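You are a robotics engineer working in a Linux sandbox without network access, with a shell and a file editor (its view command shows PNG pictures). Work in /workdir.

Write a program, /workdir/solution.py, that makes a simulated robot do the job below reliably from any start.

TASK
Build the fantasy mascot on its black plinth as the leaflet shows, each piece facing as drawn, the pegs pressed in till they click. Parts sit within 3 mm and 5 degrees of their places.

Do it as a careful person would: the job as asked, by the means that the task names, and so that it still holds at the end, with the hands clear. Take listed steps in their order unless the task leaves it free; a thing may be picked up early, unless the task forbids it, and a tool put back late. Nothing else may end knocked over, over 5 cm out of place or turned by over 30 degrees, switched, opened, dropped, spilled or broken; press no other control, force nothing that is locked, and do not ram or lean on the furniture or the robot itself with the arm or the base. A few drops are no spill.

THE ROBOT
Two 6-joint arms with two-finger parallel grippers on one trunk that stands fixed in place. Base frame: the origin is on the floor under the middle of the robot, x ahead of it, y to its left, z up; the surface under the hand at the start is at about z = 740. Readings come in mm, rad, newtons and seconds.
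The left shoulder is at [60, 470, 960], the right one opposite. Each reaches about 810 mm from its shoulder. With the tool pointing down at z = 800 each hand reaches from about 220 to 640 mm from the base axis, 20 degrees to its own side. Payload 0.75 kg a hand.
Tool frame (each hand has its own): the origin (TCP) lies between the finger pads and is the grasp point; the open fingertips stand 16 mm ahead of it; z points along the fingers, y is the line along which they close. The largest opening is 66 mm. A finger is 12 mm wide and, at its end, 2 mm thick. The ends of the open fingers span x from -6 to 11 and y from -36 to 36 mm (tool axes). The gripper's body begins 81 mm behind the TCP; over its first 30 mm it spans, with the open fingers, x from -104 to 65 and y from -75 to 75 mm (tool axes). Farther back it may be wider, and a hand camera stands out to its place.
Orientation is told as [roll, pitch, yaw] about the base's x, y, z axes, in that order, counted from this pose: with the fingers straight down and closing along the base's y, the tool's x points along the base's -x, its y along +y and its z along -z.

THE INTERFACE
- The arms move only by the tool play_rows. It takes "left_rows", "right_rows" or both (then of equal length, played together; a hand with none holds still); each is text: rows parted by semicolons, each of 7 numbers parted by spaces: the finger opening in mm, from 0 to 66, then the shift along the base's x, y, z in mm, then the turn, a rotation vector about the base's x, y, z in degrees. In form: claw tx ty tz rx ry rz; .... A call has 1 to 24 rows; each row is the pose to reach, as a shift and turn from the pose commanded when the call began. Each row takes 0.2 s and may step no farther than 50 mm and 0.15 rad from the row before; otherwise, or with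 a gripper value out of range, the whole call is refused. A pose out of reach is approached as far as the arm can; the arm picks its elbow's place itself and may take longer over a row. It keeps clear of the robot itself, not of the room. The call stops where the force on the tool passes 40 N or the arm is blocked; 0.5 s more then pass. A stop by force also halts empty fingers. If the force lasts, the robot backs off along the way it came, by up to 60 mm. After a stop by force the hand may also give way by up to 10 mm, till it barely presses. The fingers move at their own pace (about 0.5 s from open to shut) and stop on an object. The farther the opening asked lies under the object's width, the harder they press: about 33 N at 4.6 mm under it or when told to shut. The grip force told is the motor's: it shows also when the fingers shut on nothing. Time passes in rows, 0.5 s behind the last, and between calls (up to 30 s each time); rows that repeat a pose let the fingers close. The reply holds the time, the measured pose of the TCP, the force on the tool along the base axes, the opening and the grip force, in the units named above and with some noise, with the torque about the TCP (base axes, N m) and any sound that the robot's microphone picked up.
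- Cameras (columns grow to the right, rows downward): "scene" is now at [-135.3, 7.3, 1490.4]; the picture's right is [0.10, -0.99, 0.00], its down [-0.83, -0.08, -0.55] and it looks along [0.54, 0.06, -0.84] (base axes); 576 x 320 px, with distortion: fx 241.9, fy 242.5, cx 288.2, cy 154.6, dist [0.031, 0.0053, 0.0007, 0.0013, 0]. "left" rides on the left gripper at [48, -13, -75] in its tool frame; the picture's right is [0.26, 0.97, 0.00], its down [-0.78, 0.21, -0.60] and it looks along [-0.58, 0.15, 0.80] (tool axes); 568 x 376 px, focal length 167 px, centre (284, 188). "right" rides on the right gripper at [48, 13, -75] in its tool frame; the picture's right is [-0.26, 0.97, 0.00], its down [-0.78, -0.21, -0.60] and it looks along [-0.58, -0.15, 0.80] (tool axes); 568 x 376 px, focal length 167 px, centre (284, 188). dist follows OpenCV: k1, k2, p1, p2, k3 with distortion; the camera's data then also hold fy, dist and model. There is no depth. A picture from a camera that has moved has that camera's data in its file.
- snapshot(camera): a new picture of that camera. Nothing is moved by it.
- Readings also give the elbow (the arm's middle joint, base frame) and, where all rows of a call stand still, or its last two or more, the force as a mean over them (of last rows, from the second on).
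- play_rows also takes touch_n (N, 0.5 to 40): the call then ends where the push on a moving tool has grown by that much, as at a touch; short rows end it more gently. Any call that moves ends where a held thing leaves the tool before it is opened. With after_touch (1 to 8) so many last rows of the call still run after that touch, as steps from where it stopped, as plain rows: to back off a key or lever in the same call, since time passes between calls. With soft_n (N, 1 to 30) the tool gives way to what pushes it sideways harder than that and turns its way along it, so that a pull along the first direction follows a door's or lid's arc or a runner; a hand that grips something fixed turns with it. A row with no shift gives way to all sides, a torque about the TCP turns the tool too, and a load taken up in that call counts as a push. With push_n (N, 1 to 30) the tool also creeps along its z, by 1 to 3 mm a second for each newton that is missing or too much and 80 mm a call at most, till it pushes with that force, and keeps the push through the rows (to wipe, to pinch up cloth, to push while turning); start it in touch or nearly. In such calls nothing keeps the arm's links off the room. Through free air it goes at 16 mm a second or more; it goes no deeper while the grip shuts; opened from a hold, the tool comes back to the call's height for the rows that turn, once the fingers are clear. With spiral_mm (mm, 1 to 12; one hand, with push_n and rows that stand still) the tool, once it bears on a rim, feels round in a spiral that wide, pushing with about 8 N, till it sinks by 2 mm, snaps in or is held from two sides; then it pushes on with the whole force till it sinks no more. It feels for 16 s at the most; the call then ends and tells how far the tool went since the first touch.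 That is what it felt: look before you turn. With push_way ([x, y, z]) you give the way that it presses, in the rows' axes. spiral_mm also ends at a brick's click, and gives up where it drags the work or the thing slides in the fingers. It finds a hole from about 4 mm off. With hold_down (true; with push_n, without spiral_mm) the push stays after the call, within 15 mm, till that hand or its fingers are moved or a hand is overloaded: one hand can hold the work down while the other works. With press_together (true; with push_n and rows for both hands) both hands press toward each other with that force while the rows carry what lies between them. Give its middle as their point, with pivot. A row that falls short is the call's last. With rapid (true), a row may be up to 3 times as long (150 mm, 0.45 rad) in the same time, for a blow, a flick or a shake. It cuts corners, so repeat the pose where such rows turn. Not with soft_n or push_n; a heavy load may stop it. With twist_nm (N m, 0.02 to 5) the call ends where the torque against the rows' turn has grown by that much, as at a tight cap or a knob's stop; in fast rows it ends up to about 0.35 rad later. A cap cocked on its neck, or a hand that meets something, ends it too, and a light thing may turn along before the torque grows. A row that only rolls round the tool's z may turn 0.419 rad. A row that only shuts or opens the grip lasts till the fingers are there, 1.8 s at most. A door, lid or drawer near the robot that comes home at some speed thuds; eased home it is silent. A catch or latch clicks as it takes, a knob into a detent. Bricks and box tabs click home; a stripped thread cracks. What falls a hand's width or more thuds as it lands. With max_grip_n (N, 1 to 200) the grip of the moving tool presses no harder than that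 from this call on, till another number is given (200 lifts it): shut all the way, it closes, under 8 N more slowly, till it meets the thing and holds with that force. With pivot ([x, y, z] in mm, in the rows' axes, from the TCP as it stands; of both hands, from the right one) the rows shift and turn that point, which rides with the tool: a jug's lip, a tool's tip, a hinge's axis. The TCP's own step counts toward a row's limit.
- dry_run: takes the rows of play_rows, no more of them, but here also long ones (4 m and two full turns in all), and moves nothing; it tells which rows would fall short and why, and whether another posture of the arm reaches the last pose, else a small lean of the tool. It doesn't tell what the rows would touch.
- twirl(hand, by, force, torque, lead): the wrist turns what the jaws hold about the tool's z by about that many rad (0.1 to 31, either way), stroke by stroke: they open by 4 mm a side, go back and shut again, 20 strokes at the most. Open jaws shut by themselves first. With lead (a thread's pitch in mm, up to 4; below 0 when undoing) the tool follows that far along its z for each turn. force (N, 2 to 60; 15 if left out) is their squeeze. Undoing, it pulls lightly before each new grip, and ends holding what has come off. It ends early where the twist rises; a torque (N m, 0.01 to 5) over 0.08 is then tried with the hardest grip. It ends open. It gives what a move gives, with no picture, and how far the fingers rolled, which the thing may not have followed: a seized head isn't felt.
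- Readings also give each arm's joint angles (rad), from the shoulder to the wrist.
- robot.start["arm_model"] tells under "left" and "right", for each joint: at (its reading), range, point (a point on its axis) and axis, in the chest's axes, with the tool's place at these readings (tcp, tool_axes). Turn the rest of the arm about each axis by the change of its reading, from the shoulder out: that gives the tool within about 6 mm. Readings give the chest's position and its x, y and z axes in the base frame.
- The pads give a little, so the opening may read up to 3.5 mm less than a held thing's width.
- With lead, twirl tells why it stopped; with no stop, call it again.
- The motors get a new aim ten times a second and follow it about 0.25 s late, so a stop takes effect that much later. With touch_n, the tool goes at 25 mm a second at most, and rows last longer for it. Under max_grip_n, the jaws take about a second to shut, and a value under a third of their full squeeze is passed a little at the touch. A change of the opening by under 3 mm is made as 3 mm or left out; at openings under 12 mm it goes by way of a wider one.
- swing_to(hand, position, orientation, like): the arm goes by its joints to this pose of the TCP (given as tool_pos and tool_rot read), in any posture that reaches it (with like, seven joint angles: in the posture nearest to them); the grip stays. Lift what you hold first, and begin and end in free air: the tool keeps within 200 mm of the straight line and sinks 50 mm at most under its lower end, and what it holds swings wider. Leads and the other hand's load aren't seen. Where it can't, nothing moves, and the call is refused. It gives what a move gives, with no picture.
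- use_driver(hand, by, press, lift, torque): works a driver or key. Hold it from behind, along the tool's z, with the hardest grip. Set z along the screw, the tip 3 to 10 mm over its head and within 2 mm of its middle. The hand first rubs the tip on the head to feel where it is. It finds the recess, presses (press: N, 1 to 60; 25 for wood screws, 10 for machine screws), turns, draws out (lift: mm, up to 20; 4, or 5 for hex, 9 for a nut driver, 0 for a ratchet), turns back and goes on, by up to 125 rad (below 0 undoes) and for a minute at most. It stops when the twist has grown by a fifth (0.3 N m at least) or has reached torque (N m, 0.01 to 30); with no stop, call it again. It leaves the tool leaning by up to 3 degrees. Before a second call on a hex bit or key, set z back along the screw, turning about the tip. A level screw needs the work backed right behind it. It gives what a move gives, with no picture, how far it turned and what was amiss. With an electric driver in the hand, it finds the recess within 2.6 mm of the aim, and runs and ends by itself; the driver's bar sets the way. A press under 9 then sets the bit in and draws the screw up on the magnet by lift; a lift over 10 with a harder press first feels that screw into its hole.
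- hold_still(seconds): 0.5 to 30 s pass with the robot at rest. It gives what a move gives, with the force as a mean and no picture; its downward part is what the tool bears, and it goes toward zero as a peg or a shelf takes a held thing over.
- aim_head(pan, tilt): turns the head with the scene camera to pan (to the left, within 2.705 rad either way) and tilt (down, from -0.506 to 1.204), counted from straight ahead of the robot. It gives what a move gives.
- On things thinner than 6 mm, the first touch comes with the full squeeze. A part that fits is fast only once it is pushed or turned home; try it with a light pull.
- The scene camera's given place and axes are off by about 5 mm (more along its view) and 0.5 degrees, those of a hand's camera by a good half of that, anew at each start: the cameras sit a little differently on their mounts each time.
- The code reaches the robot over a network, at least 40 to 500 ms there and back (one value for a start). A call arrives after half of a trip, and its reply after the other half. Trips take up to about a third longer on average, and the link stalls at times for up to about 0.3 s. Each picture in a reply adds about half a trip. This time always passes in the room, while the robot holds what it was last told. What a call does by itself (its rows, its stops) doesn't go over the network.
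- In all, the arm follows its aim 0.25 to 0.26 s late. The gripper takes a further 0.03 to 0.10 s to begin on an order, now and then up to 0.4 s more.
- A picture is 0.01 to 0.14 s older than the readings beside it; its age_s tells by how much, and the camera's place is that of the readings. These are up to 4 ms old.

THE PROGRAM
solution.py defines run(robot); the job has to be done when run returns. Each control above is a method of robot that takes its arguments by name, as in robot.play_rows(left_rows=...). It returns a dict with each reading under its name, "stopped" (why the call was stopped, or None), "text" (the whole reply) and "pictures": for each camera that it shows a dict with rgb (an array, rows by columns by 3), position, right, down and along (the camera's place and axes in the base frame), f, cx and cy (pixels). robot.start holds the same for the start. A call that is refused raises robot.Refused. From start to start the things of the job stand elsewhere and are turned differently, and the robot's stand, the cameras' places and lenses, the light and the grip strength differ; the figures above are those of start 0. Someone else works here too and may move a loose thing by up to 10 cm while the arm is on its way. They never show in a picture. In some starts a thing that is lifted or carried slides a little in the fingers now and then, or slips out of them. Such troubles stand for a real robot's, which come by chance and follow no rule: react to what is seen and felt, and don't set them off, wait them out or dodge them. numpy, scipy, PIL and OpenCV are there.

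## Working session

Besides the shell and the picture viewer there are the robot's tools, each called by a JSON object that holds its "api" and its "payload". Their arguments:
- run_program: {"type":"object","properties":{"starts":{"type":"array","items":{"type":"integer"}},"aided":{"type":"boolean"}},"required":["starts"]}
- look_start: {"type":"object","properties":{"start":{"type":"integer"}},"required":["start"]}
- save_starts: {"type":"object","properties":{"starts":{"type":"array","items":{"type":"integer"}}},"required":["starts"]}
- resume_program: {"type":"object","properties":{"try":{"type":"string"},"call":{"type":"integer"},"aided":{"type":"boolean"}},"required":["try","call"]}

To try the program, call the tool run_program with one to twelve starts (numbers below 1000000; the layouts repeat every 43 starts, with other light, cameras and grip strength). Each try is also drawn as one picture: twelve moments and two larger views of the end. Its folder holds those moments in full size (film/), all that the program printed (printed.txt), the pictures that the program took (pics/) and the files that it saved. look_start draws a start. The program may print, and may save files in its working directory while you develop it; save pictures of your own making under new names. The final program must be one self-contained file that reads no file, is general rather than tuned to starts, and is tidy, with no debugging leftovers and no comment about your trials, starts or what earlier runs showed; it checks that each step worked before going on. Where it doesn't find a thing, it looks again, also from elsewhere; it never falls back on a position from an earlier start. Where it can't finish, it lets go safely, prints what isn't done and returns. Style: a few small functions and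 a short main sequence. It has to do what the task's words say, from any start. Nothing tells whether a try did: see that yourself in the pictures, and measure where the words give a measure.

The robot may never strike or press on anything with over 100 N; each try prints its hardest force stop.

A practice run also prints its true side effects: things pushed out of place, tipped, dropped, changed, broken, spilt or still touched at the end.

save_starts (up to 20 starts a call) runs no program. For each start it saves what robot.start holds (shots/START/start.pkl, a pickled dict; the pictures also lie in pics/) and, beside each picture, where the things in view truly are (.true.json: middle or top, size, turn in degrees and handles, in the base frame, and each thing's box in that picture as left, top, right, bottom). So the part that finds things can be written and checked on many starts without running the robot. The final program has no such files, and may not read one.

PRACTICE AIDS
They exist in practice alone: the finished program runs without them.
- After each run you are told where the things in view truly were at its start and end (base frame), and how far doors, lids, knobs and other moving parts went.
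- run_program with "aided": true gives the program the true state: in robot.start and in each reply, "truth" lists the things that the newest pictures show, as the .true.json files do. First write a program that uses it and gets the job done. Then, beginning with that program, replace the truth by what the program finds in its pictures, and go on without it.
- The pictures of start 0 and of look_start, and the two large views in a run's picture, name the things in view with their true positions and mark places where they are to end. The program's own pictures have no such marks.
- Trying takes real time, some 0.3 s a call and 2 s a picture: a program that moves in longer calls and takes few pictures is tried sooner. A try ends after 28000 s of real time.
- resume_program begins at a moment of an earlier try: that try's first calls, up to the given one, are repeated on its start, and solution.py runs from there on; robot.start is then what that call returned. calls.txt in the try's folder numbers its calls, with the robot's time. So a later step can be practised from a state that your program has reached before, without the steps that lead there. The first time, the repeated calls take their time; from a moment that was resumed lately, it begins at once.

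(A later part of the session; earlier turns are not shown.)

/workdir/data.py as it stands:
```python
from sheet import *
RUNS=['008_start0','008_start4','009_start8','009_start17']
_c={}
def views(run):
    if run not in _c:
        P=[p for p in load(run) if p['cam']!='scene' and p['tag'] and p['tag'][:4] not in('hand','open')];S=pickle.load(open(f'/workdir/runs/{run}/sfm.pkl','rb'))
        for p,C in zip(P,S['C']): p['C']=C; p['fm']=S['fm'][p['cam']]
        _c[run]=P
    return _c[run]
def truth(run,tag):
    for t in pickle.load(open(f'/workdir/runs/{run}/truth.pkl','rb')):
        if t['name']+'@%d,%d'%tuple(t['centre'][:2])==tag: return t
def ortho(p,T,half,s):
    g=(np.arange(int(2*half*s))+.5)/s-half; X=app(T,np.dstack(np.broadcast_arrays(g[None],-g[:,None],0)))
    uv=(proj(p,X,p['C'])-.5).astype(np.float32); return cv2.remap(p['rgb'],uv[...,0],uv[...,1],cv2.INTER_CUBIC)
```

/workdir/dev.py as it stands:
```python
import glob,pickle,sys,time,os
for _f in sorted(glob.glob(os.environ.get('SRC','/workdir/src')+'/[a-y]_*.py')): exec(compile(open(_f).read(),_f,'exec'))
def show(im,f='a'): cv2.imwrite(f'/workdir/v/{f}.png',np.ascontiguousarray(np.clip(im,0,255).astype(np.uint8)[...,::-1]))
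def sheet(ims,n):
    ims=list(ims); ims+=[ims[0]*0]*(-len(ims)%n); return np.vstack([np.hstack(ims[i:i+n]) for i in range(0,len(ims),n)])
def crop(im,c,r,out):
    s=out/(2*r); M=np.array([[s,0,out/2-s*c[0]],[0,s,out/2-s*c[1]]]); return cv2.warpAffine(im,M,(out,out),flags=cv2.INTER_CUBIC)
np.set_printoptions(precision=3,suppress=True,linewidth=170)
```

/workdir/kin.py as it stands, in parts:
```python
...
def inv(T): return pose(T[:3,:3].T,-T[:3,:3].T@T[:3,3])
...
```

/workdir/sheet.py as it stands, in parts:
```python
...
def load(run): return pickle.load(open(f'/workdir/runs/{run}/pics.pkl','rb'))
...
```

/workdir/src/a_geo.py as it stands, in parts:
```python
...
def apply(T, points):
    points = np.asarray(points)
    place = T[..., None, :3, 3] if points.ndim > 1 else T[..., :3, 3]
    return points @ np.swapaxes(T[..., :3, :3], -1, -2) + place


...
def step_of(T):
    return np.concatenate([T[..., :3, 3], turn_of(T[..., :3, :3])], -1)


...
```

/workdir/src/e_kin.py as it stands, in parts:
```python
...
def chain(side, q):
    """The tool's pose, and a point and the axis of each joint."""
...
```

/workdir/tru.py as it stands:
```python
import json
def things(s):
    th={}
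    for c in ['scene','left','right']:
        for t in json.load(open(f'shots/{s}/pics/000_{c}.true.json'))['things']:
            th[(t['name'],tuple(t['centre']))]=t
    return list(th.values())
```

```bash
cd /workdir; cat > t.py <<'E'
from dev import *
log=pickle.load(open('runs/013_start2/log.pkl','rb'))
for tag in dict.fromkeys(l[0] for l in log):
    L=[l for l in log if l[0]==tag]
    q0,a0,a1,q1=[np.array([l[k] for l in L]) for k in (2,3,4,5)]
    sg=np.sign((a1-a0).sum(1))[:,None];d=((q1-q0)-(a1-a0))*1e3*sg
    c=np.array([step_of(inv(chain(SIDES[l[1]],l[2])[0])@chain(SIDES[l[1]],l[5])[0]) for l in L])*sg*np.array([[1,SIDES[l[1]],1,SIDES[l[1]],1,SIDES[l[1]]] for l in L])*[1,1,1,1e3,1e3,1e3]
    print(tag,'mean',d.mean(0).round(1),'sd',d.std(0).round(1),'cart sd',c.std(0).round(1))
for l in [l for l in log if l[1]=='left' and l[0] in('all2','all4')]: print(((l[5]-l[2])*1e3).round(1),((l[4]-l[5])*1e3).round(1))
E
python3 t.py 2>/dev/null
```

```text
 mean [  2.1 -24.1   0.   -8.7  -1.1   3.2] sd [0.8 1.3 0.3 1.4 0.1 1.4] cart sd [ 9.  19.3 13.8  1.5  0.5  0.8]
pre mean [ -4.2 -24.2  15.2  -6.4  -7.1  -3.4] sd [3.7 1.7 3.5 7.  4.2 8.7] cart sd [1.1 0.9 1.  2.8 4.3 4.9]
all1 mean [-0.2  0.4 -0.6  0.2  0.  -0. ] sd [1.2 1.4 1.8 2.9 2.3 2.4] cart sd [0.4 0.4 0.4 1.6 1.4 2.6]
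all2 mean [-0.3  0.   0.2 -0.  -0.1  0.2] sd [1.5 2.  2.2 3.5 2.4 3. ] cart sd [0.4 0.6 0.5 1.9 1.9 3. ]
all4 mean [-0.3  0.2 -0.2  0.   0.1  0.2] sd [1.7 2.2 3.5 4.8 3.8 6.4] cart sd [0.8 0.5 0.5 3.3 1.8 4.1]
all8 mean [-0.3 -0.4  0.1 -0.1 -0.3  0.1] sd [1.8 3.1 4.1 5.8 4.9 7.4] cart sd [0.5 0.5 0.7 3.7 2.9 4. ]
all16 mean [-0.4  0.1 -0.1  0.1 -0.1  0. ] sd [2.1 2.8 4.2 5.5 3.6 6.5] cart sd [0.8 0.9 0.7 2.7 3.1 3.8]
only0 mean [-3.5 -0.4  0.3  0.5  0.  -0.9] sd [2.6 1.2 1.7 5.4 1.8 6.2] cart sd [0.8 0.9 0.7 2.5 3.2 3.4]
only1 mean [  0.7 -25.3  -0.3  -2.7   0.6   4.3] sd [0.7 2.8 2.1 4.5 1.6 6.1] cart sd [1.  0.4 0.7 2.  2.6 2.8]
only3 mean [ 0.2  0.5 -0.7 -6.8  0.5  0.5] sd [0.7 0.9 1.1 4.6 2.  4.2] cart sd [0.7 0.3 0.2 1.8 3.  2.5]
n1 mean [ -4.3 -24.1  13.9  -3.9  -6.9  -7. ] sd [2.7 2.5 3.5 5.5 3.9 6.9] cart sd [1.  0.8 0.7 2.9 3.1 3.2]
n4 mean [ -6.  -24.4  15.5  -7.6  -5.   -1.8] sd [1.9 3.6 4.5 6.8 3.8 5.4] cart sd [0.8 1.  1.1 3.3 3.1 4.9]
n12 mean [ -6.  -24.1  14.6  -6.4  -6.2  -5.5] sd [1.8 2.5 4.2 5.6 3.5 6.3] cart sd [0.8 0.6 0.6 2.5 2.3 4.8]
[-0.4 -0.5 -1.   9.8  0.1 -0.3] [  4.1   0.9 -16.7  -5.7   4.7   7.6]
[ 1.7  7.3 -7.6  1.3  2.9  1.2] [  4.4  -4.4 -11.   -4.9   3.7   8.4]
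[ 1.9  3.1 -1.  -1.4  0.5  3.5] [  4.6  -5.5 -12.   -1.6   5.2   6.9]
[ 0.8  1.7 -0.5 -0.6  0.9  4.9] [  5.8  -5.2 -13.5   1.    6.3   4. ]
[ 6.1  5.2 -4.6  2.2  7.9 11.8] [  1.7  -8.4 -10.9   0.8   0.4  -5.8]
[ 0.7  0.7  0.2 -1.1 -0.9  5. ] [  3.   -7.  -13.2   3.9   3.4  -8.8]
[ 1.4  0.3  0.1  4.2  0.6 -0.4] [  3.6  -5.4 -15.2   1.7   4.8  -6.4]
[ 0.4 -2.3 -1.2  1.9  1.7 -2.7] [ -3.8 -28.5  -0.6  -7.9  -3.7  -1.2]
[-2.6 -0.7  0.7 -0.6 -1.5 -2.5] [ -3.2 -29.7   0.6  -9.3  -4.2  -0.7]
[ 0.4 -4.9  4.6 -6.5 -2.6  2.1] [ -5.5 -26.8  -1.9  -4.8  -3.5  -4.8]
[-2.5 -3.9  3.4 -0.3 -1.9 -1.1] [ -5.1 -24.9  -3.4  -6.5  -3.6  -5.8]
[-1.6 -0.1 -0.2 -0.1 -1.  -1.2] [ -5.5 -26.8  -1.1  -8.4  -4.6  -6.6]
[-1.1  0.6 -0.5  0.2  0.7  0.6] [ -6.4 -29.4   1.4 -10.6  -7.2  -9.2]
[ -0.3  -0.5   2.  -12.5  -2.6   2.8] [ -8.1 -30.9   1.4  -0.1  -6.7 -14. ]
[ 4.7  2.1 -0.3 -0.8  1.6  5.4] [  0.5  -6.8 -15.2   4.7   8.8  -2.6]
[ 6.   4.2 -9.5 13.8 16.  -2.1] [-1.6 -7.  -9.6 -5.2 -3.2  3.5]
[ 0.2  3.4 -0.7 -2.4 -0.8 11.3] [  2.2  -6.4 -13.    1.2   1.6  -3.8]
[  3.7   3.6 -10.8  13.2   7.   -9.5] [ 2.5 -6.  -6.2 -8.  -1.3  9.7]
[ 2.   1.1 -0.6  3.9  0.2  2.9] [ 4.5 -3.1 -9.5 -7.9  2.5 10.8]
[ 5.   5.  -1.9  1.   2.  12.5] [  3.5  -4.1 -11.7  -4.9   4.5   2.3]
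[ 4.2  4.1 -2.1  2.2  2.8  7.8] [  3.2  -4.2 -13.6  -3.1   5.6  -1.5]
[-6.7 -2.7 -0.4  1.  -3.2 -8.3] [ -2.4 -31.   -0.4  -3.8  -5.  -10. ]
[-4.  -5.6  5.9 -7.  -6.5  0.6] [ -2.4 -29.4  -2.3  -0.8  -2.6 -14.6]
[ -4.6  -0.8  -0.4   2.1   0.7 -21.2] [ -1.9 -32.6   2.1  -6.9  -7.2   2.6]
[ -4.   -8.7   6.4  -3.3 -10.6  -1.8] [ -1.9 -27.8  -0.3  -7.6  -0.6   0.4]
[-4.  -4.1  3.4 -6.7 -4.  -0.1] [ -1.8 -27.8   0.3  -4.9  -0.6  -3.5]
[-3.8 -3.3  3.7 -1.4 -3.  -1.1] [ -2.1 -28.5   0.6  -7.4  -1.6  -6.4]
[-0.4 -2.5  4.1 -6.4 -1.2 -2.9] [ -5.6 -30.    0.5  -5.   -4.4  -7.5]
```

```bash
cd /workdir; cat > t.py <<'E'
from dev import *
def grav(side,q):
    T,P,A=chain(side,q)
    m=[(1,.8,.8*P[2]+.2*P[1]),(2,.75,(P[2]+P[3])/2+.1*(P[3]-P[2])),(5,.9,P[3]+110*T[:3,2]-8*T[:3,0])]
    return np.array([sum(k*9.81e-3*np.cross(p-P[j],-UP)@A[j] for j0,k,p in m if j<=j0) for j in range(6)])
for run in ('012_start0','012_start1','013_start2'):
  log=pickle.load(open(f'runs/{run}/log.pkl','rb'))
  for h in SIDES:
    L=[l for l in log if l[1]==h]
    q0,a0,a1,q1=[np.array([l[k] for l in L]) for k in (2,3,4,5)];G=np.array([grav(SIDES[h],q) for q in q1])
    e=(a1-q1)*1e3;d=(q1-q0)*1e3;da=(a1-a0)*1e3;print(run,h,G.min(0)[1:5].round(1),G.max(0)[1:5].round(1))
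    for j in range(6):
        bd=[2.5,11,7,3,3,2][j];ce=[0,-12,-7,0,0,0][j];pred=(a1-q0)[:,j]*1e3-ce
        m=np.abs(pred)>bd+[5,6,7,10,8,10][j];s=np.sign(pred[m]);g=G[m,j]
        A=np.c_[s*0+1,s] if j not in(1,2) or run[2]=='3' else np.c_[s*0+1,s,g-g.mean(),s*(g-g.mean())]
        x=np.linalg.lstsq(A,e[m,j])[0];print('  ',j,m.sum(),x.round(1),'g %.1f'%g.mean(),'sd %.1f'%(e[m,j]-A@x).std(),end=';')
    print()
E
python3 t.py 2>/dev/null
```

```text
012_start0 left [ 4.1  2.7 -0.6 -0.8] [7.7 4.2 0.7 0.5]
   0 56 [1.1 3.2] g 0.0 sd 6.3;   1 30 [-13.8  10.7  -0.9   0.4] g 6.0 sd 4.2;   2 40 [-9.6  6.7 -6.3 -0.8] g 3.7 sd 4.4;   3 41 [0.  5.4] g 0.1 sd 5.2;   4 42 [0.4 3.7] g -0.0 sd 4.3;   5 41 [0.4 3.6] g -0.0 sd 6.7;
012_start0 right [ 3.9  2.4 -0.6 -0.8] [7.7 4.2 0.7 0.4]
   0 58 [2.9 3.7] g 0.0 sd 5.9;   1 36 [-13.6  11.1  -1.9   1.9] g 5.7 sd 3.4;   2 38 [-9.   8.8  0.  -0.1] g 3.7 sd 4.5;   3 36 [1.2 4.4] g 0.1 sd 6.5;   4 37 [-0.6  3. ] g -0.1 sd 4.6;   5 44 [0.7 3.8] g -0.0 sd 6.6;
012_start1 left [ 4.1  2.7 -0.6 -0.8] [7.8 4.2 0.7 0.5]
   0 55 [1.4 3.4] g 0.0 sd 7.1;   1 25 [-15.6  11.   -2.7   1.7] g 5.9 sd 2.8;   2 44 [-9.   9.6 -2.3  2.4] g 3.7 sd 4.1;   3 39 [-1.7  4.2] g 0.1 sd 4.6;   4 43 [0.  4.2] g -0.1 sd 4.3;   5 39 [3.  4.8] g -0.0 sd 5.6;
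012_start1 right [ 3.9  2.4 -0.6 -0.8] [7.7 4.2 0.7 0.4]
   0 60 [2.2 4.1] g 0.0 sd 6.5;   1 32 [-12.3  11.   -2.6   1. ] g 5.9 sd 3.1;   2 40 [-7.7  6.6 -3.8  5.3] g 3.7 sd 3.5;   3 32 [-0.8  4.6] g 0.1 sd 5.1;   4 41 [0.2 3.3] g -0.1 sd 4.0;   5 37 [1.4 3.3] g -0.0 sd 5.2;
013_start2 left [ 6.4  3.5  0.5 -0.2] [ 7.   3.7  0.6 -0.2]
   0 84 [-0.6  2.8] g 0.0 sd 1.9;   1 65 [-15.9  13. ] g 6.5 sd 2.2;   2 62 [-5.   6.6] g 3.6 sd 3.4;   3 68 [-6.6  2.7] g 0.5 sd 4.6;   4 68 [-1.5  3.4] g -0.2 sd 2.9;   5 67 [2.4 3.7] g -0.0 sd 5.4;
013_start2 right [ 6.4  3.5  0.5 -0.2] [ 7.   3.7  0.6 -0.2]
   0 82 [-0.7  2.3] g 0.0 sd 2.5;   1 65 [-17.   12.3] g 6.5 sd 2.0;   2 78 [-6.2  9.1] g 3.6 sd 2.9;   3 86 [-6.1  5. ] g 0.5 sd 4.4;   4 62 [-0.9  3.4] g -0.2 sd 2.9;   5 56 [1.6 1.1] g -0.0 sd 5.4;
```

```bash
cd /workdir
cat > t.py <<'E'
from dev import *
ims=[]
for s in (0,5,17,39):
    p=pickle.load(open(f'runs/011_start{s}/pics.pkl','rb'))[-1];print({k:v for k,v in p.items() if k!='rgb'})
    ims.append(cv2.resize(p['rgb'][30:270,110:470],None,fx=2.2,fy=2.2,interpolation=cv2.INTER_CUBIC))
show(sheet(ims,2))
import tru
for s in range(43):
    for t in tru.things(s):
        if 'leaf' in t['name']: print(s,t['centre'],t['yaw'],[u['centre'] for u in tru.things(s) if 'plinth' in u['name']])
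E
python3 t.py
```

```text
{'position': array([-119.3,   -0. , 1514. ]), 'right': array([-0., -1.,  0.]), 'down': array([-0.643,  0.   , -0.766]), 'along': array([ 0.766, -0.   , -0.643]), 'f': 241.9, 'cx': 288.2, 'cy': 154.6, 'fy': 242.5, 'dist': array([0.031, 0.005, 0.001, 0.001, 0.   ]), 'model': 'radial', 'age_s': 0.085, 'cam': 'scene', 'tag': 'sv'}
{'position': array([-119.4,   -0.1, 1513.8]), 'right': array([-0.001, -1.   ,  0.   ]), 'down': array([-0.644,  0.001, -0.765]), 'along': array([ 0.765, -0.001, -0.644]), 'f': 271.7, 'cx': 288.2, 'cy': 154.6, 'fy': 272.3, 'dist': array([0.031, 0.005, 0.001, 0.001, 0.   ]), 'model': 'radial', 'age_s': 0.042, 'cam': 'scene', 'tag': 'sv'}
{'position': array([-119.4,   -0.1, 1513.9]), 'right': array([-0.002, -1.   ,  0.   ]), 'down': array([-0.644,  0.001, -0.765]), 'along': array([ 0.765, -0.001, -0.644]), 'f': 211.0, 'cx': 288.2, 'cy': 154.6, 'fy': 211.5, 'dist': array([0.031, 0.005, 0.001, 0.001, 0.   ]), 'model': 'radial', 'age_s': 0.095, 'cam': 'scene', 'tag': 'sv'}
{'position': array([-119.4,    0.1, 1513.9]), 'right': array([ 0.002, -1.   ,  0.   ]), 'down': array([-0.644, -0.001, -0.765]), 'along': array([ 0.765,  0.001, -0.644]), 'f': 258.4, 'cx': 288.2, 'cy': 154.6, 'fy': 259.0, 'dist': array([0.031, 0.005, 0.001, 0.001, 0.   ]), 'model': 'radial', 'age_s': 0.112, 'cam': 'scene', 'tag': 'sv'}
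```

View /workdir/v/a.png

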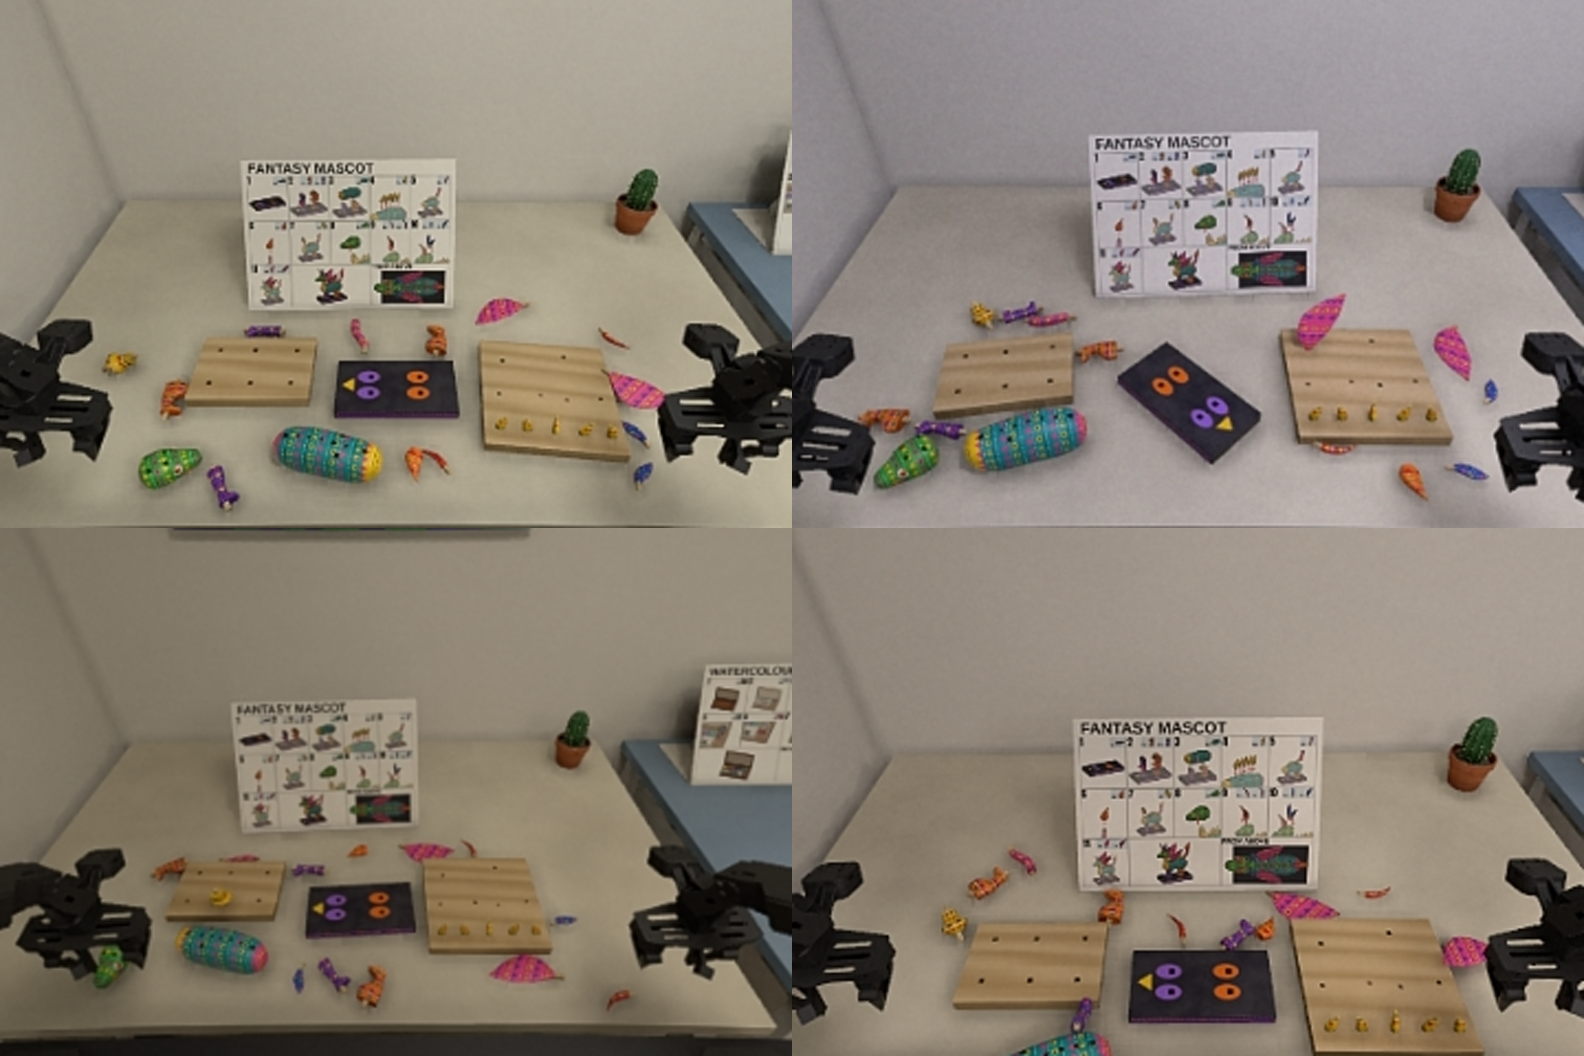

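```bash
cd /workdir; grep -n -A14 "^def prep" mb.py | cut -c1-240; cat > t.py <<'E'
from dev import *
for s in (0,5,17,39):
    P=pickle.load(open(f'runs/011_start{s}/pics.pkl','rb'))
    for h in ('left','right','scene'):
        o=[]
        for p in P:
            if p['cam']==h:
                I=p['rgb'][:140].reshape(-1,3).astype(float);t=I.max(1);m=((t-I.min(1))/(t+1)<.28)&(t>70);o.append(np.median(I[m],0))
        o=np.array(o);print(s,h,np.median(o,0),o[:,1].astype(int),(o/o[:,1:2]).std(0))
# finger silhouettes against the hull
ims=[]
import kin
P=[p for p in pickle.load(open('runs/008_start0/pics.pkl','rb')) if p['tag'][:4]=='open']
class F: start=pickle.load(open('shots/0/start.pkl','rb'))
SEC=[(16,1,8,0,2),(0,-3.5,11.5,1.4,8.5),(-38,-16,20,6.5,22),(-47,-20,23,7,25.5),(-57,-22,25,7.5,25.5),(-62,-20,20,8,30),(-75,-20,20,8,30)]
for p in P[0:14:6]+P[1:14:6]:
    a=Arm(F,p['cam']);im=np.clip(p['rgb']*2.,0,255).astype(np.uint8);op=p['read'][p['cam']+'_opening']
    for sg in (1,-1):
        for z,x0,x1,y0,y1 in SEC[:5]:
            X=apply(inv(a.lens),np.array([[x0,y0,z],[x1,y0,z],[x1,y1,z],[x0,y1,z]])*[1,sg,1]+[0,sg*op/2,0]);uv=X[:,:2]/X[:,2:]*167.1+[283.5,187.5]
            cv2.polylines(im,[uv.round().astype(np.int32)],True,(255,0,0))
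    ims.append(im)
show(sheet(ims,3))
E
python3 t.py
```

```text
60:def prep(p):
61-    if 'I' not in p:
62-        I=p['rgb'].astype(F);mx=I.max(2);sat=(mx-I.min(2))/(mx+1);g=(sat<.25)&(mx>90)&(mx<245);g[200:]=False
63-        w=np.median(I[g],0) if g.sum()>500 else np.array([170,165,145.]);p['gain']=(w.mean()/w).astype(F);p['I']=True
64-    I=p['rgb']*p['gain'];dark=cv2.morphologyEx((I.max(2)<70).astype(np.uint8),cv2.MORPH_OPEN,np.ones((3,3)))&(cv2.erode(p['fm'],np.ones((5,5)))==0)
65-    return I,(1-cv2.dilate(dark,np.ones((5,5)))).astype(F)
66-def compare(p,cl,Tc,sc,flows=None,dbg=False):
67-    """cl in part frame, Tc part in camera; returns weighted residuals and Jacobian (6 pose + flows)"""
68-    I,M=prep(p);P,N,C=cl;R=Tc[:3,:3].astype(F);X=P@R.T+Tc[:3,3].astype(F);f=p['f']/sc;c=np.array([p['cx'],p['cy']])/sc-.5
69-    if sc>1: I=cv2.resize(I,None,fx=1/sc,fy=1/sc,interpolation=cv2.INTER_AREA);M=cv2.resize(M,None,fx=1/sc,fy=1/sc,interpolation=cv2.INTER_AREA)
70-    uv=X[::7,:2]/np.maximum(X[::7,2:],10)*f+c;lo=np.maximum(uv.min(0).astype(int)-7,0);hi=np.minimum(uv.max(0).astype(int)+8,I.shape[1::-1])
71-    if (hi-lo).min()<8: return None
72-    I=I[lo[1]:hi[1],lo[0]:hi[0]];M=M[lo[1]:hi[1],lo[0]:hi[0]].copy();M[:2]=M[-2:]=0;M[:,:2]=M[:,-2:]=0;c=c-lo;h,w=M.shape
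73-    S,i=splat(X,N@R.T,f,c,(h,w))
74-    if len(i)<20: return None
0 left [144.  138.5 120. ] [154 142 139 132 145 149 107 137 138 137 140 159 131 114] [0.007 0.    0.009]
0 right [149.  142.5 123. ] [140 151 160 153 140 143 113 131 124 142 154 169 167 139] [0.006 0.    0.004]
0 scene [163. 157. 143.] [157] [0. 0. 0.]
5 left [144.5 140.  119.5] [146 132 139 130 142 160  86 145 153 155 141 128 136  92] [0.007 0.    0.008]
5 right [178.5 165.5 142.5] [184 166 182 159 150 165 115 152 177 162 185 201 168 125] [0.009 0.    0.004]
5 scene [152. 147. 151.] [147] [0. 0. 0.]
17 left [165.5 154.5 127. ] [150 155 154 153 168 171 135 156 169 158 149 141 140 161] [0.003 0.    0.006]
17 right [151.  141.5 120. ] [160 155 132 154 143 141 124 143 139 142 146 133 140 133] [0.004 0.    0.007]
17 scene [136. 127. 110.] [127] [0. 0. 0.]
39 left [162.5 148.5 129.5] [154 137 157 141 134 153 133 121 149 148 153 156 158 124] [0.006 0.    0.007]
39 right [140.5 137.5 123. ] [131 143 136 150 131 123 104 127 130 153 156 162 157 139] [0.003 0.    0.005]
39 scene [154. 143. 132.] [143] [0. 0. 0.]Traceback (most recent call last):
  File "/workdir/t.py", line 23, in <module>
    show(sheet(ims,3))
         ~~~~~^^^^^^^
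  File "/workdir/dev.py", line 5, in sheet
    ims=list(ims); ims+=[ims[0]*0]*(-len(ims)%n); return np.vstack([np.hstack(ims[i:i+n]) for i in range(0,len(ims),n)])
                         ~~~^^^
IndexError: list index out of range
```

View /workdir/v/a.png

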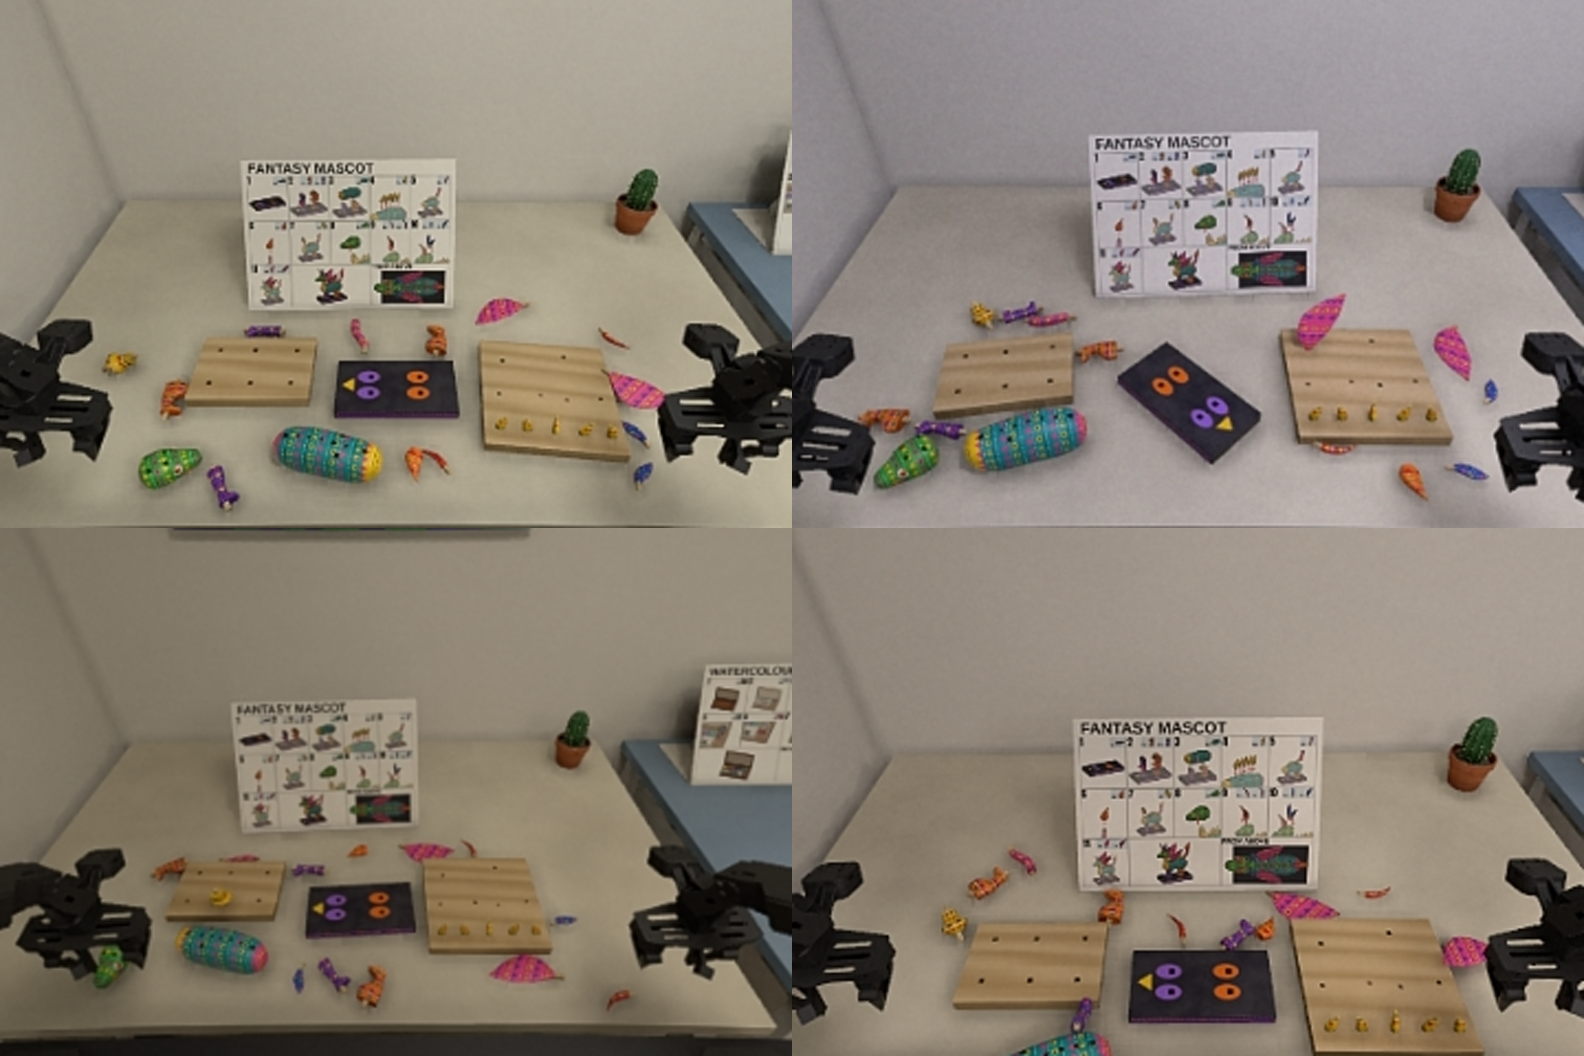

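```bash
cd /workdir; python3 - <<'E'
s=open('t.py').read();s='from dev import *\n'+s[s.index('# finger'):].replace('008_start0','007_start0');open('t.py','w').write(s)
E
python3 t.py && echo ok
```

```text
Traceback (most recent call last):
  File "/workdir/t.py", line 5, in <module>
    P=[p for p in pickle.load(open('runs/007_start0/pics.pkl','rb')) if p['tag'][:4]=='open']
                              ~~~~^^^^^^^^^^^^^^^^^^^^^^^^^^^^^^^^^
FileNotFoundError: [Errno 2] No such file or directory: 'runs/007_start0/pics.pkl'
```

```bash
cd /workdir; python3 - <<'E'
import pickle,glob
for f in glob.glob('runs/00*/pics.pkl'):
    print(f,sum(p['tag'][:4]=='open' for p in pickle.load(open(f,'rb'))),end='; ')
E
sed -i 's/007_start0/009_start8/' t.py; python3 t.py && echo ok
```

```text
runs/008_start0/pics.pkl 0; runs/009_start8/pics.pkl 14; runs/009_start17/pics.pkl 14; runs/008_start4/pics.pkl 0; ok
```

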